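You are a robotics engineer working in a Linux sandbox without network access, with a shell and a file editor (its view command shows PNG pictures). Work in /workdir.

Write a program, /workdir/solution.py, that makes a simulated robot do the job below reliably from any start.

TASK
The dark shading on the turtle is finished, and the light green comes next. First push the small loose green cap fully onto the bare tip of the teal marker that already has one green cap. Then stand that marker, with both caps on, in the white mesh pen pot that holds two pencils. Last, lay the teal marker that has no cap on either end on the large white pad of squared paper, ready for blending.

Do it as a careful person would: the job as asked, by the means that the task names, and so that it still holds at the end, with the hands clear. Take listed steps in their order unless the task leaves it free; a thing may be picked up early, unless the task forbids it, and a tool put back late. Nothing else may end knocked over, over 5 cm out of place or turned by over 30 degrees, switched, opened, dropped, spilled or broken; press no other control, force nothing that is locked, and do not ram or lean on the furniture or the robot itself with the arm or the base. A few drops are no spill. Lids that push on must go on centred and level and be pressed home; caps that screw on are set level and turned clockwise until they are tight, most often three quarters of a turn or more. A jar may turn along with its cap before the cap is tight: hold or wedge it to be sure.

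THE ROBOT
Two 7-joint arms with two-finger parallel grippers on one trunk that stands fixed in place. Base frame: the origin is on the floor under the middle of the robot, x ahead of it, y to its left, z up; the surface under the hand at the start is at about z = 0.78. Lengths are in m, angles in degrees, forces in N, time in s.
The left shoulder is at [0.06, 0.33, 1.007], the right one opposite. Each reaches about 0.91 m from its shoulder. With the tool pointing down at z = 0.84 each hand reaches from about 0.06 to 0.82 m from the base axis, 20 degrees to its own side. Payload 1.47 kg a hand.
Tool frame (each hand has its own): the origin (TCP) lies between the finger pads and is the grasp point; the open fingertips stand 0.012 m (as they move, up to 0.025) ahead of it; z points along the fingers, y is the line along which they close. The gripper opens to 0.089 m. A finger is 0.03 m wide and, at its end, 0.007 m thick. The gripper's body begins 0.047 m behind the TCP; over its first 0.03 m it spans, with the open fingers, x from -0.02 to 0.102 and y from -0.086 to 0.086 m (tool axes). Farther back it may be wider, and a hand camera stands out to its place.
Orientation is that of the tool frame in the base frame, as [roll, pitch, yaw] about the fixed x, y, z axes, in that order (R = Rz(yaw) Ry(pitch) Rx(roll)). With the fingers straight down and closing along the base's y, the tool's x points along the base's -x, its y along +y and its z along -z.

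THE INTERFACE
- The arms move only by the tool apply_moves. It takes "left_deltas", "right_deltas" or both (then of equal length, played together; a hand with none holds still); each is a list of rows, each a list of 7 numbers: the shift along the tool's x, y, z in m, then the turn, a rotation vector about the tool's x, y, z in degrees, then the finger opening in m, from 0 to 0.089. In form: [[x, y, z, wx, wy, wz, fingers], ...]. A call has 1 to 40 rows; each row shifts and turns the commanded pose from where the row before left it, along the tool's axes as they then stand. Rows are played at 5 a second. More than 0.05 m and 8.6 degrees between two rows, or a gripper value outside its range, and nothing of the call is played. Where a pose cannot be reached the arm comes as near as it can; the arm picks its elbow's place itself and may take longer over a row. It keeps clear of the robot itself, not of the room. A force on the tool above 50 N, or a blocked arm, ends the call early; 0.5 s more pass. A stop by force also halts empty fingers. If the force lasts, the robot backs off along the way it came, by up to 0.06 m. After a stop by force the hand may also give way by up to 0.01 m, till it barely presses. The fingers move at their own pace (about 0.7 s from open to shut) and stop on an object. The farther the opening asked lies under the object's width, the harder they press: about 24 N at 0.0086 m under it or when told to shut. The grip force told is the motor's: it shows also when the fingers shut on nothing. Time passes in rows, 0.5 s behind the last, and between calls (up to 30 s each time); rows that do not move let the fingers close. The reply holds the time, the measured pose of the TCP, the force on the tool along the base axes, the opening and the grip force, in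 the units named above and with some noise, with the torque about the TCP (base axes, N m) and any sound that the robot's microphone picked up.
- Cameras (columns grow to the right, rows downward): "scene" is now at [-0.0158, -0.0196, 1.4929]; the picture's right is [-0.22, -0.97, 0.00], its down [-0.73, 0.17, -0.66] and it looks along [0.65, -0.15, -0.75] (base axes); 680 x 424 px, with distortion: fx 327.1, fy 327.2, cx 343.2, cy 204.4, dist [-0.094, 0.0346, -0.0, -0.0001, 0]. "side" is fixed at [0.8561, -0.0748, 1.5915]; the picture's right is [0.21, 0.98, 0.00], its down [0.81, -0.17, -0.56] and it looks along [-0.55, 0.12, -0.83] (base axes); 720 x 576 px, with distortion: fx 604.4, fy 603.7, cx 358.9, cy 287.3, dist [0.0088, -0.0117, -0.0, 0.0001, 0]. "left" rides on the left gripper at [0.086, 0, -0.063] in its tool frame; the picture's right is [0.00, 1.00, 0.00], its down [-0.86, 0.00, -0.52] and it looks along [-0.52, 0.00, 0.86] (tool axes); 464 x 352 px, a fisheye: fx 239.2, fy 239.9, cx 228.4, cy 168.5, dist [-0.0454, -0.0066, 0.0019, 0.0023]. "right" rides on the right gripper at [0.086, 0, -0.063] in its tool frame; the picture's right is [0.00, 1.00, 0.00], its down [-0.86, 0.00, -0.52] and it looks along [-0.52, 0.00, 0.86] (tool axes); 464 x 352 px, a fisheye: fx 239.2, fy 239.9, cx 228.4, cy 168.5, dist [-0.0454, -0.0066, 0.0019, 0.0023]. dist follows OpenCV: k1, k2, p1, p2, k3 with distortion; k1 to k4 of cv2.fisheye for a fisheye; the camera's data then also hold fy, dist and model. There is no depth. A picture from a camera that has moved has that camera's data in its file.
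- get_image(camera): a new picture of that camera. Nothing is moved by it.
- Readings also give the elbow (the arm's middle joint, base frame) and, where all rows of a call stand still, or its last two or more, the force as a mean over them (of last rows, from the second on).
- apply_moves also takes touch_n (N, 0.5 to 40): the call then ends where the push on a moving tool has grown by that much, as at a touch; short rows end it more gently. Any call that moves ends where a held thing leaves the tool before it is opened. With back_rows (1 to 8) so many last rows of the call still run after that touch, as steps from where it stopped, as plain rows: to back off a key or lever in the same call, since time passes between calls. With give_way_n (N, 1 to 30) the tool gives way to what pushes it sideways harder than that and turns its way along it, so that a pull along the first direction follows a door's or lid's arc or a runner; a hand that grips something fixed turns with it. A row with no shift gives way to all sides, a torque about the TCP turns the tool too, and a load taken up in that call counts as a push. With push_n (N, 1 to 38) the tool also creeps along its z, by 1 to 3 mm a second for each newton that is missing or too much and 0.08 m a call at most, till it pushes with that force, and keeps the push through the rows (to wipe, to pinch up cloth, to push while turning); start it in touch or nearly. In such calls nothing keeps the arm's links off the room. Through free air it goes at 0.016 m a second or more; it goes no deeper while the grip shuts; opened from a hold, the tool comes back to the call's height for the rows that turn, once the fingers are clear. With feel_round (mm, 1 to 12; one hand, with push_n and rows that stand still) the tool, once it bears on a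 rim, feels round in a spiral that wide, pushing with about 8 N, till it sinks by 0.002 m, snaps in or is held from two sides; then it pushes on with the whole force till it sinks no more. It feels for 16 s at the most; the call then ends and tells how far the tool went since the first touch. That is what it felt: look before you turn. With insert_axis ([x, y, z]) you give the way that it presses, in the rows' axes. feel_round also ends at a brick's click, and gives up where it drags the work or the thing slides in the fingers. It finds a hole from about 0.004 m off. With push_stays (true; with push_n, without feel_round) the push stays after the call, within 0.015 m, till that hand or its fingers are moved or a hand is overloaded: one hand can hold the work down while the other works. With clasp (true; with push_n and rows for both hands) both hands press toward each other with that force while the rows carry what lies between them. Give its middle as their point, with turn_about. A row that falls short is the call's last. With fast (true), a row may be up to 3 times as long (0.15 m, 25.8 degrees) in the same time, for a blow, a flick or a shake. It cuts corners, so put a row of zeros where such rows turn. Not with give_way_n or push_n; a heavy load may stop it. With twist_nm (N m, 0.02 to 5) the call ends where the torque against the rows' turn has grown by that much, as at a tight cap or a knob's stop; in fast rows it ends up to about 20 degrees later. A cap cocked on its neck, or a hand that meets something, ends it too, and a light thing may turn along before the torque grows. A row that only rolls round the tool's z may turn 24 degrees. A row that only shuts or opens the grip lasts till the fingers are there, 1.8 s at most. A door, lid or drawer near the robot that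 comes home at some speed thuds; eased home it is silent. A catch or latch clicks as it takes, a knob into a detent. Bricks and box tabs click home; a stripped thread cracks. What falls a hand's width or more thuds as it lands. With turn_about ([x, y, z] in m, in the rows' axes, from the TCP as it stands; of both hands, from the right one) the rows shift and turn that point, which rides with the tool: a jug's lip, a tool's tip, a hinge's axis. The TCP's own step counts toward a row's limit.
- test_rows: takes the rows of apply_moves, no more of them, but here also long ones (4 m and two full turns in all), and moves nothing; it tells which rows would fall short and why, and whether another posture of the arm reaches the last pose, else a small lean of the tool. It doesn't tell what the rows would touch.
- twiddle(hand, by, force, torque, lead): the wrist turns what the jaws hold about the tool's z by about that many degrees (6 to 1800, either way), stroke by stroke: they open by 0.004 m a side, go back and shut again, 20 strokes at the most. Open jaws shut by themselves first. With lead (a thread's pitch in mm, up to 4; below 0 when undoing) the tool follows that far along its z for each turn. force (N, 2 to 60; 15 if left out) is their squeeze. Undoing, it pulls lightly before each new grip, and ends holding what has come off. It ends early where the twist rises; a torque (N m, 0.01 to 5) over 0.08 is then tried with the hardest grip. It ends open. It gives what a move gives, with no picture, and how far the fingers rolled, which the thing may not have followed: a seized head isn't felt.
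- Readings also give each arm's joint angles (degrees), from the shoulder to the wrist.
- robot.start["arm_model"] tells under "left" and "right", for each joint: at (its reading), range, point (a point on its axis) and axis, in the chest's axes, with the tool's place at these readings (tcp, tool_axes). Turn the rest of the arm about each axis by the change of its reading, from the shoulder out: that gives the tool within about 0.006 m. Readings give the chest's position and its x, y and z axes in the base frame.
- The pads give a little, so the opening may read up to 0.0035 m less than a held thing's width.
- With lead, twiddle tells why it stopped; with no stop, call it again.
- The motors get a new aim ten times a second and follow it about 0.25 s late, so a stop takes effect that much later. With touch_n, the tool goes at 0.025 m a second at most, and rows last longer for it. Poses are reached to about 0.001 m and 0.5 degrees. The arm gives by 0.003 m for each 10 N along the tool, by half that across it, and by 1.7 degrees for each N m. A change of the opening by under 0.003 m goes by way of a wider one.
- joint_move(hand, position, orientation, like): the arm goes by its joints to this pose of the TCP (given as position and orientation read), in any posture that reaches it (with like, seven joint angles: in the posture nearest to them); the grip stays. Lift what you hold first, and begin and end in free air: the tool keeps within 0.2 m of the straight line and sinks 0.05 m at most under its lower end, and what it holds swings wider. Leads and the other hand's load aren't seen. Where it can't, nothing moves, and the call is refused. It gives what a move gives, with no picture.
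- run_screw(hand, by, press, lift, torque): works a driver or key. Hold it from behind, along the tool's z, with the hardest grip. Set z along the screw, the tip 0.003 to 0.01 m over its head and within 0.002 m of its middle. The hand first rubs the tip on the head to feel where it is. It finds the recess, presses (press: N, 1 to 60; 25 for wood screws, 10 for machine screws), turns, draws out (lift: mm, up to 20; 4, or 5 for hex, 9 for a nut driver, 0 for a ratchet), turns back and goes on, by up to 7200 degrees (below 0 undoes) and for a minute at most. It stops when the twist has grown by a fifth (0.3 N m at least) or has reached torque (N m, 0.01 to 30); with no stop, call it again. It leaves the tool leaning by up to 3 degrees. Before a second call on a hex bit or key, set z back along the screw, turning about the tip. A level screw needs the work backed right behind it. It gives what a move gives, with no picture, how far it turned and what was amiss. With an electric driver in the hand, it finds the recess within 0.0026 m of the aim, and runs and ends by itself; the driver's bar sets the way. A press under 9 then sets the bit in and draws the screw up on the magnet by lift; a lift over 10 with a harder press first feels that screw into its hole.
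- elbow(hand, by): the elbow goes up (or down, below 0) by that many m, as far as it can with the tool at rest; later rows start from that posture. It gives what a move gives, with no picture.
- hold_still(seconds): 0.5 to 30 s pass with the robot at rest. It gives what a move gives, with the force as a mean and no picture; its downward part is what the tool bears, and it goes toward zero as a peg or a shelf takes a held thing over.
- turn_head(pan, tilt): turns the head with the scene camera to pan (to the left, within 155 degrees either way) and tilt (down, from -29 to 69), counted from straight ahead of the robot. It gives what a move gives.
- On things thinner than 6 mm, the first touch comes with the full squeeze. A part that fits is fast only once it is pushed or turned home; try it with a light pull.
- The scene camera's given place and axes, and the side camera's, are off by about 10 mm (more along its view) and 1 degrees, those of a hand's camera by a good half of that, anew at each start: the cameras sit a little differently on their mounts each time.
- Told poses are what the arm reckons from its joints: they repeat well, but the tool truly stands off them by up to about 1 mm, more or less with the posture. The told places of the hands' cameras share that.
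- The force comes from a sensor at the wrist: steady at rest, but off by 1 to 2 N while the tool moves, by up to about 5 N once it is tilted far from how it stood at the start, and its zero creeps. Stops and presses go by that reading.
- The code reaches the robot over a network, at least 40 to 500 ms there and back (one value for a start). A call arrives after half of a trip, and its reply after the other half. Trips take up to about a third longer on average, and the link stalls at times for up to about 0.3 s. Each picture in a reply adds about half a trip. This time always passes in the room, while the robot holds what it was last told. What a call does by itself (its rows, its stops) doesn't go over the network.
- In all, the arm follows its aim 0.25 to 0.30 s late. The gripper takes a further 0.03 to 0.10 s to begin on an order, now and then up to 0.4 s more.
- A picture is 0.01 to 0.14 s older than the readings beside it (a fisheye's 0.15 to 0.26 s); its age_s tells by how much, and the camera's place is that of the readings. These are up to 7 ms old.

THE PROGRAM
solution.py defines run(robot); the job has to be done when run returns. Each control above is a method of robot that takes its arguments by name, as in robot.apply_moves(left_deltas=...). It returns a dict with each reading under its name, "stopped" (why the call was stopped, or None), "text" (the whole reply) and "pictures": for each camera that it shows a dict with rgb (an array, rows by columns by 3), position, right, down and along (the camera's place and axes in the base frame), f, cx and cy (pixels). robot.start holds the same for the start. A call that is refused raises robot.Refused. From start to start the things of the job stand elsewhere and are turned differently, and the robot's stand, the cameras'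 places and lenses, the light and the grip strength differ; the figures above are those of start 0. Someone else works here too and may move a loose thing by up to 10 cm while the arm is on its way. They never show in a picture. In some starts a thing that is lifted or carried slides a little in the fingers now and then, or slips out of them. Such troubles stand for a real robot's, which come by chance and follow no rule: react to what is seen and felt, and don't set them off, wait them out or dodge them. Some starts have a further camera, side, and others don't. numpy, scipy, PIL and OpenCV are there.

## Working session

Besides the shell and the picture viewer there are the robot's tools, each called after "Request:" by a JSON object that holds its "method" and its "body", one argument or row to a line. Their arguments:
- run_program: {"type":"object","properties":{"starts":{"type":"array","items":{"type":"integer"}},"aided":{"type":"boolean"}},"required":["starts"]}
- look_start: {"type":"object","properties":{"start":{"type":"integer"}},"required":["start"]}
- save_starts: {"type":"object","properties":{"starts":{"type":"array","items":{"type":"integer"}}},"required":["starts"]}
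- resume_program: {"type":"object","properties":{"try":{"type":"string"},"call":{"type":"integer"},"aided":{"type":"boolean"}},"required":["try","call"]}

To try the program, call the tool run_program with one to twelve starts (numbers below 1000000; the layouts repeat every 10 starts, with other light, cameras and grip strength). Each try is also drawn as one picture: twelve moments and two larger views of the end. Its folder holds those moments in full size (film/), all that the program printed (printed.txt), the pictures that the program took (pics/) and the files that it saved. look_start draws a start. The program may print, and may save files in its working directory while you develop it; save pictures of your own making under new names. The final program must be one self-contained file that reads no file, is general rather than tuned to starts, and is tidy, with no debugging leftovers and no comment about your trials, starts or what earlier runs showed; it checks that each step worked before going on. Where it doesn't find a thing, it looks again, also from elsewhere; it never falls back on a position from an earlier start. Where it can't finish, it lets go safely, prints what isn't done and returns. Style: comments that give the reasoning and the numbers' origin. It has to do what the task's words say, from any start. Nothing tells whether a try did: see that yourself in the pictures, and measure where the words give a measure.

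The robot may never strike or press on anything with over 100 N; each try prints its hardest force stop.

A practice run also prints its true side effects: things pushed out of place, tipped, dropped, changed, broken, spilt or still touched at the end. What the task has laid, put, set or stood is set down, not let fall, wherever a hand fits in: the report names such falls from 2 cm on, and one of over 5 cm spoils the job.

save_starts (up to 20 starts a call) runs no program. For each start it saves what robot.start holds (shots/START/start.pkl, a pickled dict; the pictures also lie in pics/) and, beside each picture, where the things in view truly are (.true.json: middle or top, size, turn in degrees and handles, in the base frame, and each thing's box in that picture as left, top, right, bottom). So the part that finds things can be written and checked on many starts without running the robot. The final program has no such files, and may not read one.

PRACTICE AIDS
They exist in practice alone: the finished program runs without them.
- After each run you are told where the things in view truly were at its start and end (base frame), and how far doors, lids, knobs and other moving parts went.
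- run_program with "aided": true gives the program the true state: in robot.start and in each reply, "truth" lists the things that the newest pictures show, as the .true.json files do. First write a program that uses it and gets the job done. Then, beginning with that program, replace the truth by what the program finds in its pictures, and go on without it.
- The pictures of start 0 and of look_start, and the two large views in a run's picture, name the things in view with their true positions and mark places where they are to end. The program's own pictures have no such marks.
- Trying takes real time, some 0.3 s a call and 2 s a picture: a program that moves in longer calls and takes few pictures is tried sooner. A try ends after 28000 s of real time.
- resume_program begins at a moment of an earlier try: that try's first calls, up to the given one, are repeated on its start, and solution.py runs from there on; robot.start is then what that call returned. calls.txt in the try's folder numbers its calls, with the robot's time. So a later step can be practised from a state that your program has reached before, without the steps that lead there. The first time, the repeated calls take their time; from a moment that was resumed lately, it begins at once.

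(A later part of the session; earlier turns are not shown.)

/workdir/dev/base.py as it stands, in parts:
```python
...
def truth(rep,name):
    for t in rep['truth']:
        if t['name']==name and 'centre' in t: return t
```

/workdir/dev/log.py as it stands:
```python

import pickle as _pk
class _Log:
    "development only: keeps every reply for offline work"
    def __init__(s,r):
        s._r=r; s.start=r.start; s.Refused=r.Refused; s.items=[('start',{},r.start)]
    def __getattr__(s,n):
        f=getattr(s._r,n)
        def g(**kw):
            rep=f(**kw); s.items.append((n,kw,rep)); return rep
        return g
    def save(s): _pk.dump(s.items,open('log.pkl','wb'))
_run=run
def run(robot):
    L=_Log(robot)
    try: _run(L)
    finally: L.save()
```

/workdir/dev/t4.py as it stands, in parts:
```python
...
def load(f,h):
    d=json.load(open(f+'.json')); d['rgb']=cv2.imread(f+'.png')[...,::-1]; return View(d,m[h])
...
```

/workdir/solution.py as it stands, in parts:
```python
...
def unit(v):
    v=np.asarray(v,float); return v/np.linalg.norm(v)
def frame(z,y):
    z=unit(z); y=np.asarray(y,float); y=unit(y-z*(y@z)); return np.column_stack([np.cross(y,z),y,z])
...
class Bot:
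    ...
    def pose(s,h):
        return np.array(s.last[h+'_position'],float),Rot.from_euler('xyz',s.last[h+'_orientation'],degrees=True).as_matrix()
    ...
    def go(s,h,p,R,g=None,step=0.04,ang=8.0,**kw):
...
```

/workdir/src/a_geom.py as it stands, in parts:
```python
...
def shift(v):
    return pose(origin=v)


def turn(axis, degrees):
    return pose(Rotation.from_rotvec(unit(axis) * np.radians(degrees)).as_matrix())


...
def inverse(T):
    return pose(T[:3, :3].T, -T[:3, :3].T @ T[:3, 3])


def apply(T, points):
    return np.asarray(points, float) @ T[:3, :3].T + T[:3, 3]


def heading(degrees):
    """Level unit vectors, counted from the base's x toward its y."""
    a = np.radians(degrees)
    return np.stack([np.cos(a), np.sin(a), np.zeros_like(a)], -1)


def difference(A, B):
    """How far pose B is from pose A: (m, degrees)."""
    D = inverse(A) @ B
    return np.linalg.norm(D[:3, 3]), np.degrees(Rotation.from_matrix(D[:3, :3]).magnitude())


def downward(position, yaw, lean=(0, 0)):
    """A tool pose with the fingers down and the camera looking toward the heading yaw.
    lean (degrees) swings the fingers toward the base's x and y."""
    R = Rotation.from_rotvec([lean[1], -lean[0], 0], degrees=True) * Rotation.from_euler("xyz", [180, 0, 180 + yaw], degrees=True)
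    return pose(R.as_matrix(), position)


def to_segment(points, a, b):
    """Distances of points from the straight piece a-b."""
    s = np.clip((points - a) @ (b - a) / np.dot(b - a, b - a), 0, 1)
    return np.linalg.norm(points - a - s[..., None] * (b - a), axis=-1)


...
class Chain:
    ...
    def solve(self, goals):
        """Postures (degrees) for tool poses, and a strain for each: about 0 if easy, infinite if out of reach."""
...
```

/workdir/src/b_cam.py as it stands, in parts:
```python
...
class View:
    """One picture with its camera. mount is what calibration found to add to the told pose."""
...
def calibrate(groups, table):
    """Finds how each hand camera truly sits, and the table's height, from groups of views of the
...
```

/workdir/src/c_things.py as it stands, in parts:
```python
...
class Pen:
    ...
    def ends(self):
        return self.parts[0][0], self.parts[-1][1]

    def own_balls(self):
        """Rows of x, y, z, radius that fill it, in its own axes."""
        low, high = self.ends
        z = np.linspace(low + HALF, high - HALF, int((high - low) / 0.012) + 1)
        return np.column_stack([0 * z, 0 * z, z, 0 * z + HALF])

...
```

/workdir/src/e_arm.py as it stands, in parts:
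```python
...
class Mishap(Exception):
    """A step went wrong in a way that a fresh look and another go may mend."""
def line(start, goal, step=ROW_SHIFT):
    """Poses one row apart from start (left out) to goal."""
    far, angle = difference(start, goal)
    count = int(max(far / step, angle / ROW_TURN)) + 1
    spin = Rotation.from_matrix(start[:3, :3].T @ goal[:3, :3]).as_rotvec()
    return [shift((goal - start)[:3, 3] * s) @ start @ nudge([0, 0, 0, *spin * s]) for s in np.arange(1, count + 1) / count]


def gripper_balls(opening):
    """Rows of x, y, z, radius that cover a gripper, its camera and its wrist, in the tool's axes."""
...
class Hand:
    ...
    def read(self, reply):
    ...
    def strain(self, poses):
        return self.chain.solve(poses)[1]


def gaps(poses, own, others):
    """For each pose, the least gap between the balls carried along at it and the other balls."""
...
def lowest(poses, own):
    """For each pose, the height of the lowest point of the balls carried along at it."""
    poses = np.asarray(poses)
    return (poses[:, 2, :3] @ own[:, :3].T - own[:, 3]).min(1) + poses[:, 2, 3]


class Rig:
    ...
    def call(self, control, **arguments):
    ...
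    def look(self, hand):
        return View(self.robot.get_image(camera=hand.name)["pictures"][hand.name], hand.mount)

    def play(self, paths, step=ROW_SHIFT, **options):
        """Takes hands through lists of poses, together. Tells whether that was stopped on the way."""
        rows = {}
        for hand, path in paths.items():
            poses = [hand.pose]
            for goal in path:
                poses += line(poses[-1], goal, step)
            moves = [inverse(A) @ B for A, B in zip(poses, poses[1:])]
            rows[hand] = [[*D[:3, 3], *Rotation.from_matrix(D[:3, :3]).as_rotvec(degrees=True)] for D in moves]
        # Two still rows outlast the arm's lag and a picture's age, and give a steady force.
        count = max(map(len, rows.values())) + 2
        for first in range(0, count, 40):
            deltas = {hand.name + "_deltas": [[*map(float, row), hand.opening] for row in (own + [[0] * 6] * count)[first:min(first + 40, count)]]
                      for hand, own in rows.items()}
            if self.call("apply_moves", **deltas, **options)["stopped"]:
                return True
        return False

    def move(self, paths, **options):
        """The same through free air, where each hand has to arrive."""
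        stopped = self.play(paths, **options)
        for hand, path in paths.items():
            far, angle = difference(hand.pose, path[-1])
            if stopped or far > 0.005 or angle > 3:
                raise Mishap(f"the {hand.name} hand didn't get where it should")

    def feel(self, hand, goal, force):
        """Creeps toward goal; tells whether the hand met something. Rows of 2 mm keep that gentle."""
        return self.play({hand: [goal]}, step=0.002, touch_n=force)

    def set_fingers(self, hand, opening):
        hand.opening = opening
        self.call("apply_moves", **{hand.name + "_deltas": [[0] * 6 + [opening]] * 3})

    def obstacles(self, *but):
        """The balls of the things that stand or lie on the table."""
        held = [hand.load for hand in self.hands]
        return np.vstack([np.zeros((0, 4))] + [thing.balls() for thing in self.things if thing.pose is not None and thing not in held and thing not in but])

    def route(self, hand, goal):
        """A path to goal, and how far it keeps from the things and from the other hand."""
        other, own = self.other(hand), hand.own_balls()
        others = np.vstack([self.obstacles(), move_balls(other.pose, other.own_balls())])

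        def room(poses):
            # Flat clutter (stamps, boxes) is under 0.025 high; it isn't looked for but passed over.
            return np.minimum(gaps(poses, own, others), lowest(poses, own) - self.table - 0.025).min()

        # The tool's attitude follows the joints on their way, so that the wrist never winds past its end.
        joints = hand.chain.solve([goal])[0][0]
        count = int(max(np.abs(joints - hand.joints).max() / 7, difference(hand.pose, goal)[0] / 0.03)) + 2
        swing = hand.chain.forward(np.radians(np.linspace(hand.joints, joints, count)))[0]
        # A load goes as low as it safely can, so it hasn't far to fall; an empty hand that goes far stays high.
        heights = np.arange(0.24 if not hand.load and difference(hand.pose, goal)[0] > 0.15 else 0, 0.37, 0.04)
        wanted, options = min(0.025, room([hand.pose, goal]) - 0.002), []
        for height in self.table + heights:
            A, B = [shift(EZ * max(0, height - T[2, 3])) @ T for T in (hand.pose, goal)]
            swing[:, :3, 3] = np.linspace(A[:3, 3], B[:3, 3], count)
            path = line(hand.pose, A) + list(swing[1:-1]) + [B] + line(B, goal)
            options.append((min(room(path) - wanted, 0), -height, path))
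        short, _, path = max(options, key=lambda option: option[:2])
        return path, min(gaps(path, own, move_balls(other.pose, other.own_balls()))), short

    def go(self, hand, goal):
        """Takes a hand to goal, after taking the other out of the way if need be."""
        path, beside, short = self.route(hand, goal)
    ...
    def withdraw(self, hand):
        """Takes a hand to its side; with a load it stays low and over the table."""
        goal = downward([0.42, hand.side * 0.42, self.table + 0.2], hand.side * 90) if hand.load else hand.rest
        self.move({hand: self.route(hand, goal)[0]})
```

```bash
cd /workdir; cat > src/f_job.py <<'E'


# ---------------------------------------------------------------- the job

def standing(pen):
    return abs(pen.pose[2, 2]) > 0.7


class Job:
    def __init__(self, robot):
        self.marker = Pen("the capped marker", FINE_CAP + BARREL + BRUSH_END)
        self.cap = Pen("the loose cap", CAP_PARTS)
        self.bare = Pen("the marker without caps", FINE_END + BARREL + BRUSH_END)
        self.pot, self.pad = Pot(), Pad()
        self.rig = Rig(robot, [self.marker, self.cap, self.bare, self.pot, self.pad])
        self.hands = self.rig.hands
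        self.capped = self.stood = self.laid = False

    # ------------------------------------------------------------ getting ready, finding things

    def unwind(self, hand):
        """Takes an empty hand to rest by its joints, which also puts the elbow and wrist as Chain expects."""
        self.rig.move({hand: [shift(EZ * max(0, hand.rest[2, 3] - hand.pose[2, 3])) @ hand.pose]})
        self.rig.call("joint_move", hand=hand.name, position=hand.rest[:3, 3].tolist(),
                      orientation=Rotation.from_matrix(hand.rest[:3, :3]).as_euler("xyz", degrees=True).tolist(),
                      like=hand.chain.solve([hand.rest])[0][0].tolist())

    def get_ready(self):
        rig = self.rig
        for hand in self.hands:
            self.unwind(hand)
        self.survey(rig.things)
        # Views of one stretch of table from places and angles far apart: (x, y, height, yaw, lean).
        spots = [(0.40, 0.40, 0.24, 60, (10, -15)), (0.42, 0.20, 0.24, 130, (20, 20)),
                 (0.56, 0.24, 0.22, 90, (-20, 10)), (0.52, 0.34, 0.22, 30, (-15, -10))]
        groups = [[] for _ in self.hands]
        for x, y, height, yaw, lean in spots:
            rig.move({hand: rig.route(hand, downward([x, hand.side * y, rig.table + height], hand.side * yaw, (lean[0], hand.side * lean[1])))[0]
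                      for hand in self.hands})
            for hand, group in zip(self.hands, groups):
                group.append(rig.look(hand))
        mounts, rig.table, agreed = calibrate(groups, rig.table)
        print("calibration", rig.table, agreed)
        for hand, mount in zip(self.hands, mounts):
            hand.mount = mount

    def look_over(self, hand, point, height):
        """A picture from a place where the hand has the point well in view, or None if it can't get there."""
        yaws = np.arange(0, 360, 30)
        # The middle of the unhidden part of the picture is 0.3 of the camera's height ahead of the camera.
        goals = [downward([*point[:2], self.rig.table + height] - heading(yaw) * (0.3 * height - 0.067 + back), yaw)
                 for yaw in yaws for back in (0, 0.08, 0.16)]
        cost = hand.strain(goals) + np.tile([0, 0.5, 1], len(yaws)) + [difference(hand.pose, T)[1] / 400 for T in goals]
        if np.isinf(cost.min()):
            return None
        self.rig.go(hand, goals[cost.argmin()])
        return self.rig.look(hand)

    def need(self, thing):
        if thing.pose is None:
            self.search(thing)

    # ------------------------------------------------------------ picking up

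    def grasps(self, pen):
        """Tool poses that take hold of a pen or cap where it is, and how awkward each hold is."""
        origin, axis, side = pen.pose[:3, 3], pen.pose[:3, 2], pen.pose[:3, 1]
        options = []  # (where the fingertips end, the line they close along, lean toward the camera's side, cost)
        if standing(pen):
            # The fingers take the upper half, so the cameras see the half with the mouth.
            top = apply(pen.pose, [0, 0, max(pen.ends, key=lambda z: z * axis[2])])
            leans = (0, 15, 30, 45) if axis[2] > 0 else (45,)
            options = [(top - EZ * 0.019, apply(turn(EZ, spin), side), lean, lean / 60) for spin in (0, 90, 180, 270) for lean in leans]
        else:
            across = unit(np.cross(axis, EZ))  # puts the camera on the side that the axis points to
            if pen is self.cap:  # leaning toward the mouth leaves room for the other hand
                spots = [(0.022, -1, lean, 0) for lean in (40, 30)]
            elif pen is self.bare:
                spots = [(-BARREL_LENGTH / 2, way, lean, abs(lean) / 30) for way in (1, -1) for lean in (0, 15, 30, -10)]
            elif self.capped:  # by an end, leaning so that the gripper stays above the pot's rim
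                spots = [(z, way, lean, 0) for z, way in ((-0.010, -1), (0.010 - BARREL_LENGTH, 1)) for lean in (45, 35)]
            else:  # near the tip, yet far enough that the fingers don't hide it
                spots = [(-0.034, way, lean, abs(lean) / 30 + (way < 0) * 2) for way in (1, -1) for lean in (0, 15, 30, -10)]
            for z, way, lean, cost in spots:
                # The lower corner of a finger ends 2 mm above what the thing lies on.
                tips = origin + axis * z + EZ * (0.002 - HALF + 0.013 * abs(np.sin(np.radians(lean))))
                options.append((tips, -across * way, lean, cost))
        poses = [frame(tips, -EZ, y) @ turn(EY, lean) @ shift(-EZ * FINGERTIP) for tips, y, lean, _ in options]
        return poses, np.array([option[3] for option in options], float)

    def best_grasp(self, hand, pen, then=()):
        """The best grasp for this hand and its cost; then are poses of which the thing is to reach one."""
        poses, cost = self.grasps(pen)
        before = [T @ shift(-EZ * STAND_OFF) for T in poses]
        room = np.minimum(*[gaps(at, gripper_balls(GAPE), self.rig.obstacles(pen)) for at in (poses, before)])
        cost += hand.strain(poses) + hand.strain(before) + crowding(room)
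        if len(then):
            cost += [min(10, hand.strain([goal @ inverse(pen.pose) @ T for goal in then]).min()) for T in poses]
        return poses[cost.argmin()], cost.min()

    def pick_up(self, hand, pen, then=()):
        rig = self.rig
        for _ in range(5):
            self.need(pen)
            grasp, cost = self.best_grasp(hand, pen, then)
            if np.isinf(cost):
                raise Mishap(f"the {hand.name} hand can't take {pen.name} where it is")
            hand.opening = 0.06
            rig.go(hand, grasp @ shift(-EZ * STAND_OFF))
            if not self.find_again(hand, pen):
                continue
            planned, (grasp, cost) = grasp, self.best_grasp(hand, pen, then)
            far, angle = difference(planned, grasp)
            if far < 0.012 and angle < 12 and np.isfinite(cost):
                break
        else:
            raise Mishap(f"{pen.name} doesn't stay in view")
        hand.opening = GAPE
        above = grasp @ shift(-EZ * STAND_OFF)
        rig.move({hand: [above, grasp @ shift(-EZ * 0.035)]})
        if rig.feel(hand, grasp, 3):
            rig.move({hand: [shift(EZ * 0.001) @ hand.pose]})
        seen = pen.pose
        if difference(hand.pose, grasp)[0] > 0.005 or not self.sight(pen, [rig.look(hand)]) or not same_place(seen, pen.pose):
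            rig.move({hand: [above]})
            raise Mishap(f"{pen.name} isn't between the fingers")
        rig.set_fingers(hand, 0)
        if abs(hand.width - 2 * HALF) > 0.003:
            rig.set_fingers(hand, GAPE)
            rig.move({hand: [above]})
            raise Mishap(f"the fingers missed {pen.name}")
        hand.load, hand.hold = pen, centred(inverse(hand.pose) @ pen.pose)
        rig.move({hand: [shift(EZ * 0.004) @ grasp, shift(EZ * 0.004) @ grasp @ shift(-EZ * 0.04)]}, step=0.015)

    def fetch(self, hand, pen, then=()):
        """Gets a thing into this hand, by way of the other one and the table if it is out of reach."""
        if hand.load is pen:
            return
        other = self.rig.other(hand)
        if other.load is pen:
            self.put_down(other)
        self.need(pen)
        if np.isinf(self.best_grasp(hand, pen)[1]):
            self.put_down(other)
            self.pick_up(other, pen)
            self.put_down(other)
        self.put_down(hand)
        self.pick_up(hand, pen, then)

    # ------------------------------------------------------------ setting down

    def best_place(self, hand, places, cost):
        """Of poses for the held thing, the one that suits the hand best; None if it reaches none."""
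        poses = [T @ inverse(hand.hold) for T in places]
        fingers = gripper_balls(2 * HALF + SLACK)
        cost = cost + hand.strain(poses) + crowding(gaps(poses, fingers, self.rig.obstacles()))
        cost[lowest(poses, fingers) < self.rig.table - 0.001] = np.inf
        return places[cost.argmin()] if np.isfinite(cost.min()) else None

    def lower(self, hand, place):
        """Lowers the held thing until it bears on something, and tells whether that is about at place."""
        goal = place @ inverse(hand.hold)
        self.rig.feel(hand, shift(-EZ * 0.008) @ goal, 2.5)
        return hand.pose[2, 3] - goal[2, 3] < 0.007

    def let_go(self, hand):
        """Takes the push off, opens just enough and draws the fingers straight back."""
        rig = self.rig
        pen, hand.load = hand.load, None
        rig.set_fingers(hand, 2 * HALF + SLACK)
        rig.move({hand: [hand.pose @ shift(-EZ * STAND_OFF)]}, step=0.015)

    def put_down(self, hand):
        """Sets what the hand holds on a free spot of the table which both hands reach."""
        if not hand.load:
            return
        rig, pen = self.rig, hand.load
        places = []
        for x, y, yaw in itertools.product((0.36, 0.44, 0.52), np.arange(-0.1, 0.31, 0.08), np.arange(0, 360, 45)):
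            places += [frame([x, y, rig.table + HALF], heading(yaw), heading(yaw + way)) @ shift(-EZ * np.mean(pen.ends)) for way in (90, -90)]
            places.append(frame([x, y, rig.table - pen.ends[0]], EZ, heading(yaw)))
        cost = np.array([(T[2, 2] > 0.5) * (pen is not self.cap) * 20 + abs(T[1, 3]) * 5 for T in places], float)
        cost += crowding(gaps(places, pen.own_balls(), rig.obstacles()) - 0.04)
        place = self.best_place(hand, places, cost)
        if place is None:
            raise Mishap(f"there is no place to put {pen.name} down")
        rig.go(hand, shift(EZ * 0.03) @ place @ inverse(hand.hold))
        if not self.lower(hand, place):
            raise Mishap(f"{pen.name} met something on its way down")
        self.let_go(hand)

    # ------------------------------------------------------------ step 1: the cap

    def meeting(self, holder, capper):
        """Where the marker is best held out, and how the cap is turned about it."""
        rig = self.rig
        places = [frame([x, y, rig.table + z], heading(way) * np.cos(rise) + EZ * np.sin(rise), heading(way + 90)) @ turn(EZ, roll)
                  for x, y, z in itertools.product((0.42, 0.50), (-0.08, 0.02, 0.10, 0.18), (0.11, 0.15))
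                  for way in capper.side * np.array([60, 90, 120]) for rise in np.radians([0, 15, 30, 45])
                  for roll in (0, 40, -40, 180, 220, 140)]

        def cost(hand, poses):
            own = hand.own_balls()
            room = np.minimum(gaps(poses, own, rig.obstacles()) - 0.02, lowest(poses, own) - rig.table - 0.03)
            tilt = np.arccos(np.clip(-np.array(poses)[:, 2, 2], -1, 1))
            return hand.strain(poses) + crowding(room) + 0.3 * tilt ** 2

        first = cost(holder, [T @ inverse(holder.hold) for T in places])
        options = [(i, turn(EZ, roll)) for i in np.argsort(first)[:400] for roll in (0, 90, 180, 270)]
        total = np.array([first[i] + 3 * places[i][2, 3] for i, _ in options])
        for gap in (0, APART):
            total += cost(capper, [places[i] @ shift(EZ * gap) @ roll @ inverse(capper.hold) for i, roll in options]) / 2
        for k, (i, roll) in enumerate(options[:4]):
            between = holder.hold @ roll @ inverse(capper.hold)
            # With the two pairs of fingers crosswise, each camera sees the error that the other can't.
            total[k::4] += crowding(gaps([between], capper.own_balls()[:GRIPPER], holder.own_balls()[:GRIPPER]))[0] + abs(between[1, 1])
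        if np.isinf(total.min()):
            return None
        i, roll = options[total.argmin()]
        return places[i], roll

    def cap_marker(self):
        rig, marker, cap = self.rig, self.marker, self.cap
        for thing in (marker, cap, self.pot):
            self.need(thing)
        if not any(hand.load for hand in self.hands):
            over_pot = [downward(self.pot.pose[:3, 3] + EZ * 0.25, yaw) for yaw in (0, 90, 180, 270)]
            cost = [min(10, self.best_grasp(hand, marker)[1]) + min(10, self.best_grasp(rig.other(hand), cap)[1])
                    + min(30, rig.other(hand).strain(over_pot).min()) + (hand.side < 0) for hand in self.hands]
            self.holder = self.hands[np.argmin(cost)]
        holder, capper = self.holder, rig.other(self.holder)
        self.fetch(holder, marker)
        self.fetch(capper, cap)
        if holder.load is not marker:
            raise Mishap("the marker had to be put down to pass the cap over")
        self.check_holds([holder, capper])
        plan = self.meeting(holder, capper)
        if plan is None:
            self.put_down(capper)
            self.put_down(holder)
            raise Mishap("tip and cap can't be brought together as they are held")
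        place, roll = plan

        def capper_at(gap):
            return marker.pose @ shift(EZ * gap) @ roll @ inverse(capper.hold)

        rig.go(holder, place @ inverse(holder.hold))
        rig.go(capper, capper_at(APART))
        # Look and correct till the mouth is on the marker's axis, just ahead of the tip.
        for _ in range(6):
            self.check_holds([holder, capper])
            goal = capper_at(TIP_LENGTH + 0.005)
            far, angle = difference(cap.pose, goal @ capper.hold)
            print("align", round(far * 1e3, 1), round(angle, 1))
            if far < 0.001 and angle < 1:
                break
            rig.move({capper: [goal]}, step=0.01)
        rig.heard = ""
        touched = rig.feel(capper, capper_at(-0.004), 4)
        gap = (inverse(marker.pose) @ cap.pose)[2, 3]
        print("touch", touched, round(gap * 1e3, 1), capper.force, rig.heard)
        if touched and gap < 0.007:
            rig.feel(capper, capper_at(-0.018), 12)
            print("press", round((inverse(marker.pose) @ cap.pose)[2, 3] * 1e3, 1), capper.force, rig.heard)
        rig.move({capper: [capper_at(gap)]}, step=0.003)
        print("relax", round((inverse(marker.pose) @ cap.pose)[2, 3] * 1e3, 1), capper.force, rig.heard)
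        if "snap" not in rig.heard:
            rig.move({capper: [capper_at(APART)]}, step=0.005)
            raise Mishap("the cap didn't go on")
        rig.look(holder), rig.look(capper)
        marker.parts, self.capped = FINE_CAP + BARREL + CAP_PARTS, True
        capper.load, capper.hold, cap.pose = marker, capper.hold @ inverse(roll), None
        self.let_go(holder)
        rig.look(holder), rig.look(capper)

    # ------------------------------------------------------------ step 2: the pot

    def places_in_pot(self, end_up=(1, -1)):
        """Poses of the marker upright in the pot, in the room on either side of the pencils."""
        pot, low, high = self.pot, *self.marker.ends
        spots = heading(np.arange(0, 360, 10))[:, None] * np.arange(0.012, 0.028, 0.002)[:, None]
        spots = spots.reshape(-1, 3)
        room = POT_RADIUS - np.linalg.norm(spots, axis=1)
        for foot, top in pot.pencils:
            room = np.minimum(room, to_segment(spots, foot * [1, 1, 0], top * [1, 1, 0]) - PENCIL_RADIUS)
        along = unit((pot.pencils[0][1] - pot.pencils[0][0]) * [1, 1, 0])
        side = np.cross(EZ, along)
        places, cost = [], []
        for way in (1, -1):
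            best = np.argmax(np.where(spots @ side * way > 0, room - 0.05 * np.abs(spots @ along), -1))
            for up, spin in itertools.product(end_up, (0, 90, 180, 270)):
                foot = spots[best] + EZ * (POT_FLOOR + (-low if up > 0 else high))
                places.append(pot.pose @ frame(foot, EZ * up, apply(turn(EZ, spin), side)))
                cost.append((0.016 - room[best]) / 0.005)
        return places, np.array(cost)

    def stand_marker(self):
        rig, marker = self.rig, self.marker
        self.need(self.pot)
        self.need(marker)
        hand = self.take(marker, self.places_in_pot()[0])
        for _ in range(6):
            self.need(self.pot)
            place = self.best_place(hand, *self.places_in_pot())
            if place is None:
                self.put_down(hand)
                raise Mishap(f"the {hand.name} hand can't reach into the pot")
            above = shift(EZ * (POT_HEIGHT + 0.012)) @ place @ inverse(hand.hold)
            far, angle = difference(hand.pose, above)
            if far < 0.004 and angle < 3:
                break
            rig.go(hand, above)
            self.check_holds([hand])
            self.find_again(hand, self.pot)
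        else:
            raise Mishap("the pot doesn't stay in view")
        rig.move({hand: [above]})
        if not self.lower(hand, place):
            rig.move({hand: [above]}, step=0.01)
            raise Mishap("the marker met something on its way into the pot")
        rig.look(hand)
        self.let_go(hand)
        rig.look(hand)
        self.stood = True

    # ------------------------------------------------------------ step 3: the pad

    def places_on_pad(self):
        """Poses of the marker flat on the pad, and a cost for coming near its edges or the card."""
        pad, z = self.pad, np.linspace(*self.bare.ends, 9)
        grid = np.arange(-0.08, 0.081, 0.005)
        x, y, yaw = [a.ravel() for a in np.meshgrid(grid, grid, np.arange(0, 180, 5))]
        points = np.column_stack([x, y, 0 * x])[:, None] + heading(yaw)[:, None] * (z - z.mean())[:, None]
        edge = PAD_SIDE / 2 - np.abs(points).max((1, 2))
        room = edge
        if pad.card is not None:
            outside = np.abs(apply(inverse(pad.card), points)[..., :2]) - [CARD_LENGTH / 2, CARD_WIDTH / 2]
            room = np.minimum(edge, outside.max(2).min(1) - HALF)
        cost = (room.max() - room) / 0.005 + np.hypot(x, y) * 5
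        best = [i for i in np.argsort(cost)[:60] if edge[i] > 0.008]
        places = [pad.pose @ frame([x[i], y[i], HALF], heading(yaw[i] + flip), heading(yaw[i] + flip + 90)) @ shift(-EZ * z.mean())
                  for i in best for flip in (0, 180)]
        return places, np.repeat(cost[best], 2)

    def take(self, pen, then):
        """The hand that holds the pen, after picking it up with the one that suits where it is to go."""
        for hand in self.hands:
            if hand.load is pen:
                return hand
        hand = min(self.hands, key=lambda hand: self.best_grasp(hand, pen, then)[1])
        self.fetch(hand, pen, then)
        return hand

    def lay_marker(self):
        rig, bare = self.rig, self.bare
        self.need(self.pad)
        self.need(bare)
        hand = self.take(bare, self.places_on_pad()[0][:40])
        self.need(self.pad)
        if self.look_over(hand, self.pad.pose[:3, 3], 0.13):
            self.find_again(hand, self.pad)
        for _ in range(6):
            self.need(self.pad)
            place = self.best_place(hand, *self.places_on_pad())
            if place is None:
                self.put_down(hand)
                raise Mishap(f"the {hand.name} hand can't reach the pad")
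            above = shift(EZ * 0.04) @ place @ inverse(hand.hold)
            far, angle = difference(hand.pose, above)
            if far < 0.008 and angle < 6:
                break
            rig.go(hand, above)
            self.check_holds([hand])
            self.find_again(hand, self.pad)
        else:
            raise Mishap("the pad doesn't stay in view")
        rig.move({hand: [above]})
        if not self.lower(hand, place):
            rig.move({hand: [above]}, step=0.01)
            raise Mishap("the marker met something on its way down to the pad")
        self.let_go(hand)
        rig.look(hand)
        self.laid = True

    def carry_out(self):
        self.get_ready()
        for _ in range(12):
            try:
                if not self.capped:
                    self.cap_marker()
                if not self.stood:
                    self.stand_marker()
                if not self.laid:
                    self.lay_marker()
                break
            except Mishap as mishap:
                print("Trying again:", mishap)
        for hand in self.hands:
            self.rig.withdraw(hand)
        self.survey([])


STAND_OFF, GAPE, SLACK, APART, GRIPPER = 0.07, 0.04, 0.012, 0.055, 26


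def crowding(room):
    """A cost for passing near things: none from 0.025 m on, unbearable under 0.003 m."""
    return np.where(room < 0.003, np.inf, 4 * np.maximum(0, 1 - room / 0.025) ** 2)


def same_place(A, B):
    return np.linalg.norm((A - B)[:3, 3]) < 0.006 and abs(A[:3, 2] @ B[:3, 2]) > 0.98


def centred(hold):
    """A thing's pose in the tool's axes once the flat pads have squared it up and centred it."""
    side = max((0, 1), key=lambda i: abs(hold[1, i]))
    T = frame(hold[:3, 3] * [1, 0, 1], hold[:3, 2] * [1, 0, 1], EY)
    return max((T @ turn(EZ, roll) for roll in (0, 90, 180, 270)), key=lambda T: T[:3, 1] @ hold[:3, 1])


def run(robot):
    Job(robot).carry_out()
E
cat > dev/truth.py <<'E'

# development only: the true state stands in for the vision
_T={}
def _keep(rep):
    _T['now']=rep.get('truth') or []
def _get(name,k=0):
    f=[t for t in _T['now'] if t['name']==name and 'centre' in t]
    return f[k] if len(f)>k else None
def _dir(t,off=90):
    e=np.radians(90-t['tilt']); return heading(t['yaw']+off)*np.cos(e)+EZ*np.sin(e)
def _true_pose(job,thing):
    if thing is job.marker or thing is job.bare:
        t=_get('dark green marker' if thing is job.marker else 'light green marker')
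        if not t: return None
        c=np.array(t['centre']); a=_dir(t); f=_get('dark green fine tip cap')
        if thing is job.marker and f: a=unit(c-np.array(f['centre']))
        y=np.cross(EZ,a) if abs(a[2])<0.99 else EY
        return frame(c+a*0.0298,a,y)
    if thing is job.cap:
        t=_get('dark green brush tip cap')
        if not t: return None
        a=_dir(t)
        return frame(np.array(t['centre'])-a*0.0175,a,heading(t['yaw']) if abs(a[2])>0.9 else np.cross(EZ,a))
    if thing is job.pot:
        t=_get('pen pot')
        if not t: return None
        P=shift([*t['centre'][:2],0.78]); pens=[]
        for k in (0,1):
            p=_get('pencil',k)
            if p: 
                d=_dir(dict(yaw=p['yaw'],tilt=90-p['tilt']),0); c=np.array(p['centre'])-P[:3,3]; pens.append((c-d*0.086,c+d*0.086))
        if pens: thing.pencils=pens
        return P
    t=_get('grid paper pad')
    if not t: return None
    P=shift([*t['centre'][:2],0.784])@turn(EZ,t['yaw']); c=_get('turtle card strip')
    if c and 'corners' in c:
        K=np.array(c['corners']); e=max((K[1]-K[0],K[2]-K[1]),key=np.linalg.norm)
        thing.card=inverse(P)@frame(K.mean(0),EZ,np.cross(EZ,e))
    return P
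def _look(self,hand):
    rep=self.robot.get_image(camera=hand.name); _keep(rep); return View(rep['pictures'][hand.name],hand.mount)
Rig.look=_look
def _sight(self,thing,views):
    P=_true_pose(self,thing)
    if P is None: return False
    if thing.pose is not None and np.linalg.norm((P-thing.pose)[:3,3])>0.004: print('MOVED',thing.name,np.round((P-thing.pose)[:3,3],3))
    thing.pose=P; return True
def _survey(self,things):
    self.rig.call('turn_head',pan=0,tilt=50)
    _keep(self.rig.robot.get_image(camera='scene'))
    for t in things: _sight(self,t,[])
def _search(self,thing):
    for h in self.hands: self.rig.withdraw(h)
    _survey(self,[thing]); print('SEARCH',thing.name,None if thing.pose is None else np.round(thing.pose[:3,2:].T,3).tolist())
    if thing.pose is None: raise Mishap('not found')
def _find_again(self,hand,thing):
    if self.sight(thing,[self.rig.look(hand)]): return True
    thing.pose=None; return False
def _check_holds(self,hands):
    got={}
    for h in hands:
        self.rig.look(h)
        for g in hands:
            P=_true_pose(self,g.load)
            if P is not None: got[g]=P
    for h,P in got.items():
        H=inverse(h.pose)@P
        if h.load is self.cap:
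            t=_get('dark green brush tip cap'); c=apply(H,[0,0,0.0175]); H=h.hold.copy(); 
            dt=np.degrees(np.arccos((h.pose@H)[2,2]))-np.degrees(np.arccos(P[2,2]))
            if abs(dt)>1.5: print('CAP TILT',round(dt,1),t)
            H[:3,3]+=c-apply(H,[0,0,0.0175])
        H=frame(H[:3,3],H[:3,2],h.hold[:3,1])
        d=difference(h.hold,H)
        if d[0]>0.0015 or d[1]>1.5: print('SLID',h.load.name,np.round((H-h.hold)[:3,3]*1e3,1),round(d[1],1)); h.hold=centred(H); h.load.pose=h.pose@h.hold
Job.sight,Job.survey,Job.search,Job.find_again,Job.check_holds=_sight,_survey,_search,_find_again,_check_holds
E
cat > dev/build.sh <<'E'
#!/bin/bash
# usage: build.sh [extra dev files]
cd /workdir; cat src/*.py "$@" > solution.py; python -c "import solution" && wc -l solution.py
E
chmod +x dev/build.sh; dev/build.sh dev/truth.py dev/log.py
```

```text
1084 solution.py
```

Request:
{"method": "run_program", "body": {
  "starts": [0],
  "aided": true
}}

```text
start 0: the program crashed; ended at 32 s after 16 calls; force stops 0; side effects: none; picture: runs/008_start0/film.png
truly, at the start (base frame, m): dark green marker middle [0.622, 0.178, 0.786], turned -126.0 degrees; pen pot top [0.315, -0.197, 0.784], turned -129.0 degrees; light green marker middle [0.36, 0.115, 0.786], turned 0.0 degrees; grid paper pad middle [0.543, -0.082, 0.782], turned 90.0 degrees; pencil middle [0.308, -0.213, 0.857], turned -129.0 degrees; pencil middle [0.3, -0.207, 0.857], turned -129.0 degrees; pen pot middle [0.315, -0.197, 0.829], turned -129.0 degrees; dark green fine tip cap middle [0.559, 0.222, 0.787], turned 54.0 degrees; dark green brush tip cap middle [0.42, -0.08, 0.797], turned -90.0 degrees; white card panel middle [0.548, -0.295, 0.78], its own corners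 [[0.48, -0.25, 0.78], [0.483, -0.345, 0.78], [0.616, -0.34, 0.78], [0.613, -0.245, 0.78]], 100% lying open; turtle card strip middle [0.549, -0.115, 0.784], its own corners [[0.638, -0.178, 0.784], [0.512, -0.012, 0.784], [0.459, -0.051, 0.784], [0.585, -0.218, 0.784]], 100% lying open; thanks stamp middle [0.645, 0.335, 0.789], turned -82.0 degrees; green card strip middle [0.54, -0.41, 0.78], its own corners [[0.488, -0.375, 0.78], [0.483, -0.435, 0.78], [0.592, -0.445, 0.78], [0.597, -0.385, 0.78]], 100% lying open; stamp scrubber middle [0.525, 0.44, 0.786], turned -88.0 degrees; flower stamp middle [0.65, 0.425, 0.789], turned -100.0 degrees; turtle stamp middle [0.744, 0.071, 0.789], turned -40.0 degrees
truly, at the end (base frame, m): dark green marker middle [0.622, 0.178, 0.786], turned -126.0 degrees; pen pot top [0.315, -0.197, 0.784], turned -129.0 degrees; light green marker middle [0.36, 0.115, 0.786], turned 0.0 degrees; grid paper pad middle [0.543, -0.082, 0.782], turned 90.0 degrees; white card panel middle [0.548, -0.295, 0.78], its own corners [[0.48, -0.25, 0.78], [0.483, -0.345, 0.78], [0.616, -0.34, 0.78], [0.613, -0.245, 0.78]], 100% lying open; square punch lever middle [0.754, -0.3, 0.833], turned to -0.0 degrees (shut 0.0, open 20.0); dark green fine tip cap middle [0.559, 0.222, 0.787], turned 54.0 degrees; turtle card strip middle [0.549, -0.115, 0.784], its own corners [[0.638, -0.178, 0.784], [0.512, -0.012, 0.784], [0.459, -0.051, 0.784], [0.585, -0.218, 0.784]], 100% lying open; pencil middle [0.308, -0.213, 0.857], turned -129.0 degrees; thanks stamp middle [0.645, 0.335, 0.789], turned -82.0 degrees; pencil middle [0.3, -0.207, 0.857], turned -129.0 degrees; green card strip middle [0.54, -0.41, 0.78], its own corners [[0.488, -0.375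, 0.78], [0.483, -0.435, 0.78], [0.592, -0.445, 0.78], [0.597, -0.385, 0.78]], 100% lying open; dark green brush tip cap middle [0.42, -0.08, 0.797], turned -90.0 degrees; square punch middle [0.755, -0.3, 0.803], turned -90.0 degrees; pen pot middle [0.315, -0.197, 0.829], turned -129.0 degrees; flower stamp middle [0.65, 0.425, 0.789], turned -100.0 degrees
truly, parts that move: square punch ram slides from 0 (shut) to 8 (open) mm: -0 at the start, -0 to -0 on the way, -0 at the end; spray button slides from 0 (shut) to 6 (open) mm: -0 at the start, -0 to -0 on the way, -0 at the end; square punch lever turns from 0 (shut) to 20 (open) degrees: -0 at the start, -0 to -0 on the way, -0 at the end
Traceback (most recent call last):
  File "solution.py", line 1083, in run
    try: _run(L)
         ~~~~^^^
  File "solution.py", line 990, in run
    Job(robot).carry_out()
    ~~~~~~~~~~~~~~~~~~~~^^
  File "solution.py", line 953, in carry_out
    self.get_ready()
    ~~~~~~~~~~~~~~^^
  File "solution.py", line 605, in get_ready
    rig.move({hand: rig.route(hand, downward([x, hand.side * y, rig.table + height], hand.side * yaw, (lean[0], hand.side * lean[1])))[0]
    ~~~~~~~~^^^^^^^^^^^^^^^^^^^^^^^^^^^^^^^^^^^^^^^^^^^^^^^^^^^^^^^^^^^^^^^^^^^^^^^^^^^^^^^^^^^^^^^^^^^^^^^^^^^^^^^^^^^^^^^^^^^^^^^^^^^^^
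  File "solution.py", line 514, in move
    raise Mishap(f"the {hand.name} hand didn't get where it should")
<run_path>.Mishap: the left hand didn't get where it should
```

```bash
cd /workdir; wc -l src/*.py; cat > dev/show.py <<'E'
import pickle,sys,numpy as np
L=pickle.load(open(f'/workdir/runs/{sys.argv[1]}/log.pkl','rb'))
a=int(sys.argv[2]) if len(sys.argv)>2 else 0; b=int(sys.argv[3]) if len(sys.argv)>3 else len(L)
for i,(n,kw,r) in list(enumerate(L))[a:b]:
    if n=='get_image': print(i,'pic',kw['camera']); continue
    s=f"{i} {n[:5]} t{r['time_s']}"
    for h in('left','right'):
        if h+'_deltas' in kw or kw.get('hand')==h:
            s+=f" | {h[0]} n{len(kw.get(h+'_deltas',[]))} p{r[h+'_position']} q{np.round(r[h+'_joint angles']).astype(int).tolist()} w{r[h+'_gripper_width']} F{r.get(h+'_mean force',r[h+'_ft_force'])}"
    print(s.replace(', ',','),{k:v for k,v in kw.items() if k in('touch_n',)} or '',r.get('heard',''),(r['stopped'] or '')[:170])
E
python dev/show.py 008_start0
```

```text
  163 src/a_geom.py
  147 src/b_cam.py
   71 src/c_things.py
  186 src/e_arm.py
  423 src/f_job.py
  990 total
0 start t0.0   
1 apply t1.5 | l n4 p[0.4549,0.1877,1.0498] q[76,-19,-48,115,-14,78,-148] w0.0888 F[-0.31,-0.21,0.36]   
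2 joint t4.0 | l n0 p[0.2997,0.5799,1.0501] q[0,-33,-35,128,-18,81,-138] w0.0888 F[-0.5,0.1,0.2]   
3 apply t5.4 | r n3 p[0.404,-0.2244,1.0501] q[64,-31,-37,125,-18,80,-146] w0.0888 F[-0.18,-0.07,0.12]   
4 joint t8.4 | r n0 p[0.3001,-0.5799,1.05] q[0,-33,-35,127,-19,81,-138] w0.0888 F[-0.1,0.2,-0.3]   
5 turn_ t9.8   
6 pic scene
7 apply t14.0 | l n16 p[0.4003,0.4001,1.02] q[11,-34,-27,138,2,66,-134] w0.0888 F[-0.23,-0.03,-0.39] | r n16 p[0.3985,-0.4001,1.0203] q[11,-35,-28,139,2,66,-134] w0.0888 F[0.31,0.04,-0.02]   
8 pic left
9 pic right
10 apply t21.4 | l n30 p[0.4194,0.2001,1.0196] q[2,-28,28,138,-16,60,-15] w0.0888 F[0.19,-0.41,-0.2] | r n30 p[0.4202,-0.2,1.0209] q[3,-28,27,137,-16,60,-15] w0.0888 F[0.24,0.87,0.41]   
11 pic left
12 pic right
13 apply t27.8 | l n21 p[0.5599,0.2403,1.0009] q[0,27,18,75,-12,101,-72] w0.0888 F[0.23,-0.52,0.0] | r n21 p[0.5593,-0.2407,1.0] q[-1,27,19,75,-12,102,-72] w0.0888 F[-0.41,0.23,-0.72]   
14 pic left
15 pic right
16 apply t31.4 | l n25 p[0.5573,0.2467,1.1317] q[8,44,17,24,-18,135,-82] w0.0888 F[-0.2,-0.5,0.1] | r n25 p[0.5566,-0.2467,1.1114] q[-4,36,34,45,-22,126,-75] w0.0888 F[-0.4,0.2,-0.4]   
```

```bash
cd /workdir; python - <<'E'
import pickle,numpy as np
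L=pickle.load(open('/workdir/runs/008_start0/log.pkl','rb'))
n,kw,r=L[16]; print(r['text'][:700]); print(np.round(kw['left_deltas'],3))
print(L[0][2]['arm_model']['left']['range'])
E
cat runs/008_start0/calls.txt | cut -c1-200 | tail -5
```

```text
time_s: 31.4
left_position: [0.5573, 0.2467, 1.1317]
left_orientation: [158.9, 7.7, -96.0]
left_ft_force: [-0.2, -0.5, 0.1]
left_torque: [0.07, -0.03, -0.03]
left_gripper_width: 0.0888
left_grasp_force: 0.0
left_joint angles: [8.0, 43.5, 17.1, 24.4, -17.8, 135.0, -81.9]
left_elbow: [0.2941, 0.2818, 1.185]
left hand out of reach, approached as far as the arm can: row 5 (row 5: the arm is stretched; short by 0.007 m and 0.0 degrees)
right_position: [0.5566, -0.2467, 1.1114]
right_orientation: [-159.0, 7.9, 95.5]
right_ft_force: [-0.4, 0.2, -0.4]
right_torque: [-0.05, -0.03, 0.02]
right_gripper_width: 0.0888
right_grasp_force: 0.1
right_joint angles: [-3.6, 36.0, 33.9, 44.8, -22.1, 125.6, -74.9
[[ 0.000e+00  0.000e+00  0.000e+00  0.000e+00  0.000e+00  0.000e+00
   8.900e-02]
 [-8.000e-03  1.200e-02 -3.200e-02 -1.140e-01  1.580e-01  1.309e+00
   8.900e-02]
 [-7.000e-03  1.300e-02 -3.200e-02 -1.140e-01  1.580e-01  1.309e+00
   8.900e-02]
 [-7.000e-03  1.300e-02 -3.200e-02 -1.140e-01  1.580e-01  1.309e+00
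   8.900e-02]
 [-7.000e-03  1.300e-02 -3.200e-02 -1.140e-01  1.580e-01  1.309e+00
   8.900e-02]
 [-7.000e-03  3.000e-03  2.000e-03 -2.010e-01  7.900e-01  5.131e+00
   8.900e-02]
 [-7.000e-03  4.000e-03  2.000e-03  1.300e-02  9.530e-01  5.058e+00
   8.900e-02]
 [-7.000e-03  5.000e-03  2.000e-03  2.590e-01  1.076e+00  4.994e+00
   8.900e-02]
 [-6.000e-03  5.000e-03  2.000e-03  5.270e-01  1.154e+00  4.938e+00
   8.900e-02]
 [-6.000e-03  6.000e-03  2.000e-03  8.110e-01  1.186e+00  4.891e+00
   8.900e-02]
 [-5.000e-03  6.000e-03  2.000e-03  1.101e+00  1.168e+00  4.850e+00
   8.900e-02]
 [-5.000e-03  7.000e-03  1.000e-03  1.390e+00  1.101e+00  4.817e+00
   8.900e-02]
 [-4.000e-03  7.000e-03  1.000e-03  1.668e+00  9.870e-01  4.790e+00
   8.900e-02]
 [-4.000e-03  7.000e-03  1.000e-03  1.929e+00  8.280e-01  4.767e+00
   8.900e-02]
 [-3.000e-03  8.000e-03  1.000e-03  2.166e+00  6.280e-01  4.748e+00
   8.900e-02]
 [-2.000e-03  8.000e-03  0.000e+00  2.372e+00  3.920e-01  4.731e+00
   8.900e-02]
 [-9.000e-03  0.000e+00  2.700e-02  5.090e-01  2.700e-02  9.430e-01
   8.900e-02]
 [-9.000e-03  1.000e-03  2.700e-02  5.090e-01  2.700e-02  9.430e-01
   8.900e-02]
 [-9.000e-03  1.000e-03  2.700e-02  5.090e-01  2.700e-02  9.430e-01
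   8.900e-02]
 [-9.000e-03  1.000e-03  2.700e-02  5.090e-01  2.700e-02  9.430e-01
   8.900e-02]
 [-9.000e-03  2.000e-03  2.700e-02  5.090e-01  2.700e-02  9.430e-01
   8.900e-02]
 [ 0.000e+00  0.000e+00  0.000e+00  0.000e+00  0.000e+00  0.000e+00
   8.900e-02]
 [ 0.000e+00  0.000e+00  0.000e+00  0.000e+00  0.000e+00  0.000e+00
   8.900e-02]
 [ 0.000e+00  0.000e+00  0.000e+00  0.000e+00  0.000e+00  0.000e+00
   8.900e-02]
 [ 0.000e+00  0.000e+00  0.000e+00  0.000e+00  0.000e+00  0.000e+00
   8.900e-02]]
[[-175.0, 175.0], [-116.0, 118.0], [-175.0, 175.0], [-3.0, 181.0], [-175.0, 175.0], [-95.0, 178.0], [-175.0, 175.0]]
12 22.0 s get_image
13 27.8 s apply_moves
14 28.0 s get_image
15 28.4 s get_image
16 31.4 s apply_moves
```

```bash
cd /workdir; python - <<'E'
s=open('src/e_arm.py').read()
old=s[s.index("        # A load goes as low as it safely can"):s.index("        short, _, path = max(options")]
new='''        # A load goes as low as it safely can, so it hasn't far to fall; an empty hand that goes far stays high.
        heights = self.table + np.arange(0.24 if not hand.load and difference(hand.pose, goal)[0] > 0.15 else 0, 0.37, 0.04)
        tops = []
        for T in (hand.pose, goal):
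            above = T[2, 3] + np.arange(0, 0.4, 0.02)
            tops.append(above[np.isfinite(hand.strain([shift(EZ * (z - T[2, 3] + 0.02)) @ T for z in above]))].max(initial=0))
        wanted, options = min(0.025, room([hand.pose, goal]) - 0.002), []
        for height in heights:
            A, B = [shift(EZ * max(0, min(height, top) - T[2, 3])) @ T for T, top in zip((hand.pose, goal), tops)]
            across = [pose(T[:3, :3], at) for T, at in zip(swing, np.linspace(A[:3, 3], B[:3, 3], count))]
            path = line(hand.pose, A) + across[1:-1] + [B] + line(B, goal)
            options.append((min(room(path) - wanted, 0), -height, path))
'''
s=s.replace(old,new)
s=s.replace('''            for goal in path:
                poses += line(poses[-1], goal, step)
''','''            for goal in path:
                poses += line(poses[-1], goal, step) if not np.allclose(poses[-1], goal) else []
''')
open('src/e_arm.py','w').write(s)
E
dev/build.sh dev/truth.py dev/log.py
```

```text
1088 solution.py
```

Request:
{"method": "run_program", "body": {
  "starts": [0],
  "aided": true
}}

```text
start 0: the program ran to its end; ended at 117 s after 70 calls; force stops 0; side effects: none; picture: runs/009_start0/film.png
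truly, at the start (base frame, m): dark green marker middle [0.622, 0.178, 0.786], turned -126.0 degrees; pen pot top [0.315, -0.197, 0.784], turned -129.0 degrees; light green marker middle [0.36, 0.115, 0.786], turned 0.0 degrees; grid paper pad middle [0.543, -0.082, 0.782], turned 90.0 degrees; pencil middle [0.308, -0.213, 0.857], turned -129.0 degrees; pencil middle [0.3, -0.207, 0.857], turned -129.0 degrees; pen pot middle [0.315, -0.197, 0.829], turned -129.0 degrees; dark green fine tip cap middle [0.559, 0.222, 0.787], turned 54.0 degrees; dark green brush tip cap middle [0.42, -0.08, 0.797], turned -90.0 degrees; white card panel middle [0.548, -0.295, 0.78], its own corners [[0.48, -0.25, 0.78], [0.483, -0.345, 0.78], [0.616, -0.34, 0.78], [0.613, -0.245, 0.78]], 100% lying open; turtle card strip middle [0.549, -0.115, 0.784], its own corners [[0.638, -0.178, 0.784], [0.512, -0.012, 0.784], [0.459, -0.051, 0.784], [0.585, -0.218, 0.784]], 100% lying open; thanks stamp middle [0.645, 0.335, 0.789], turned -82.0 degrees; green card strip middle [0.54, -0.41, 0.78], its own corners [[0.488, -0.375, 0.78], [0.483, -0.435, 0.78], [0.592, -0.445, 0.78], [0.597, -0.385, 0.78]], 100% lying open; stamp scrubber middle [0.525, 0.44, 0.786], turned -88.0 degrees; flower stamp middle [0.65, 0.425, 0.789], turned -100.0 degrees; turtle stamp middle [0.744, 0.071, 0.789], turned -40.0 degrees
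truly, at the end (base frame, m): dark green marker middle [0.622, 0.178, 0.786], turned -126.0 degrees; pen pot top [0.315, -0.197, 0.784], turned -129.0 degrees; light green marker middle [0.36, 0.115, 0.786], turned 0.0 degrees; grid paper pad middle [0.543, -0.082, 0.782], turned 90.0 degrees; spray button middle [0.53, 0.575, 0.892], slid to -0.0 (shut 0.0, open 0.006); stamp cleaner spray middle [0.53, 0.575, 0.83], turned -90.0 degrees; dotted embossing plate middle [0.525, -0.575, 0.783], turned -88.0 degrees; gift box lid middle [0.525, 0.74, 0.816], turned -84.0 degrees; stamp scrubber middle [0.525, 0.44, 0.786], turned -88.0 degrees; gift box middle [0.525, 0.74, 0.8], turned -84.0 degrees; green card strip middle [0.54, -0.41, 0.78], its own corners [[0.488, -0.375, 0.78], [0.483, -0.435, 0.78], [0.592, -0.445, 0.78], [0.597, -0.385, 0.78]], 100% lying open; pencil middle [0.308, -0.213, 0.857], turned -129.0 degrees; pencil middle [0.3, -0.207, 0.857], turned -129.0 degrees; star stamp middle [0.645, 0.505, 0.789], turned -70.0 degrees; pen pot middle [0.315, -0.197, 0.829], turned -129.0 degrees
truly, parts that move: square punch ram slides from 0 (shut) to 8 (open) mm: -0 at the start, -0 to -0 on the way, -0 at the end; spray button slides from 0 (shut) to 6 (open) mm: -0 at the start, -0 to -0 on the way, -0 at the end; square punch lever turns from 0 (shut) to 20 (open) degrees: -0 at the start, -0 to -0 on the way, -0 at the end
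calibration 0.7797736411764528 [845 792]
SEARCH the loose cap None
Trying again: not found
SEARCH the loose cap None
Trying again: not found
SEARCH the loose cap None
Trying again: not found
SEARCH the loose cap None
Trying again: not found
SEARCH the loose cap None
Trying again: not found
SEARCH the loose cap None
Trying again: not found
SEARCH the loose cap None
Trying again: not found
SEARCH the loose cap None
Trying again: not found
SEARCH the loose cap None
Trying again: not found
SEARCH the loose cap None
Trying again: not found
SEARCH the loose cap None
Trying again: not found
SEARCH the loose cap None
Trying again: not found
```

```bash
cd /workdir; python - <<'E'
s=open('dev/truth.py').read()
s=s.replace('''    _keep(self.rig.robot.get_image(camera='scene'))
    for t in things: _sight(self,t,[])
''','''    for cam in ('scene','side'):
        if cam in self.rig.robot.start['pictures']:
            _keep(self.rig.robot.get_image(camera=cam))
            for t in things: _sight(self,t,[])
    if len(things)>1:
        _keep(self.rig.robot.start)
        for t in things:
            if t.pose is None: _sight(self,t,[])
''')
s=s.replace('''    _survey(self,[thing]); print(''','''    _survey(self,[thing])
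    for h,p in ((0,(0.45,0.1)),(1,(0.45,-0.1)),(0,(0.6,0.25)),(1,(0.6,-0.05)),(0,(0.35,0.3))):
        if thing.pose is None and self.look_over(self.hands[h],p,0.2): _sight(self,thing,[])
    print(''')
s=s.replace("if thing.pose is None: raise Mishap('not found')","if thing.pose is None: raise RuntimeError('not found')")
open('dev/truth.py','w').write(s)
E
dev/build.sh dev/truth.py dev/log.py
```

```text
1097 solution.py
```

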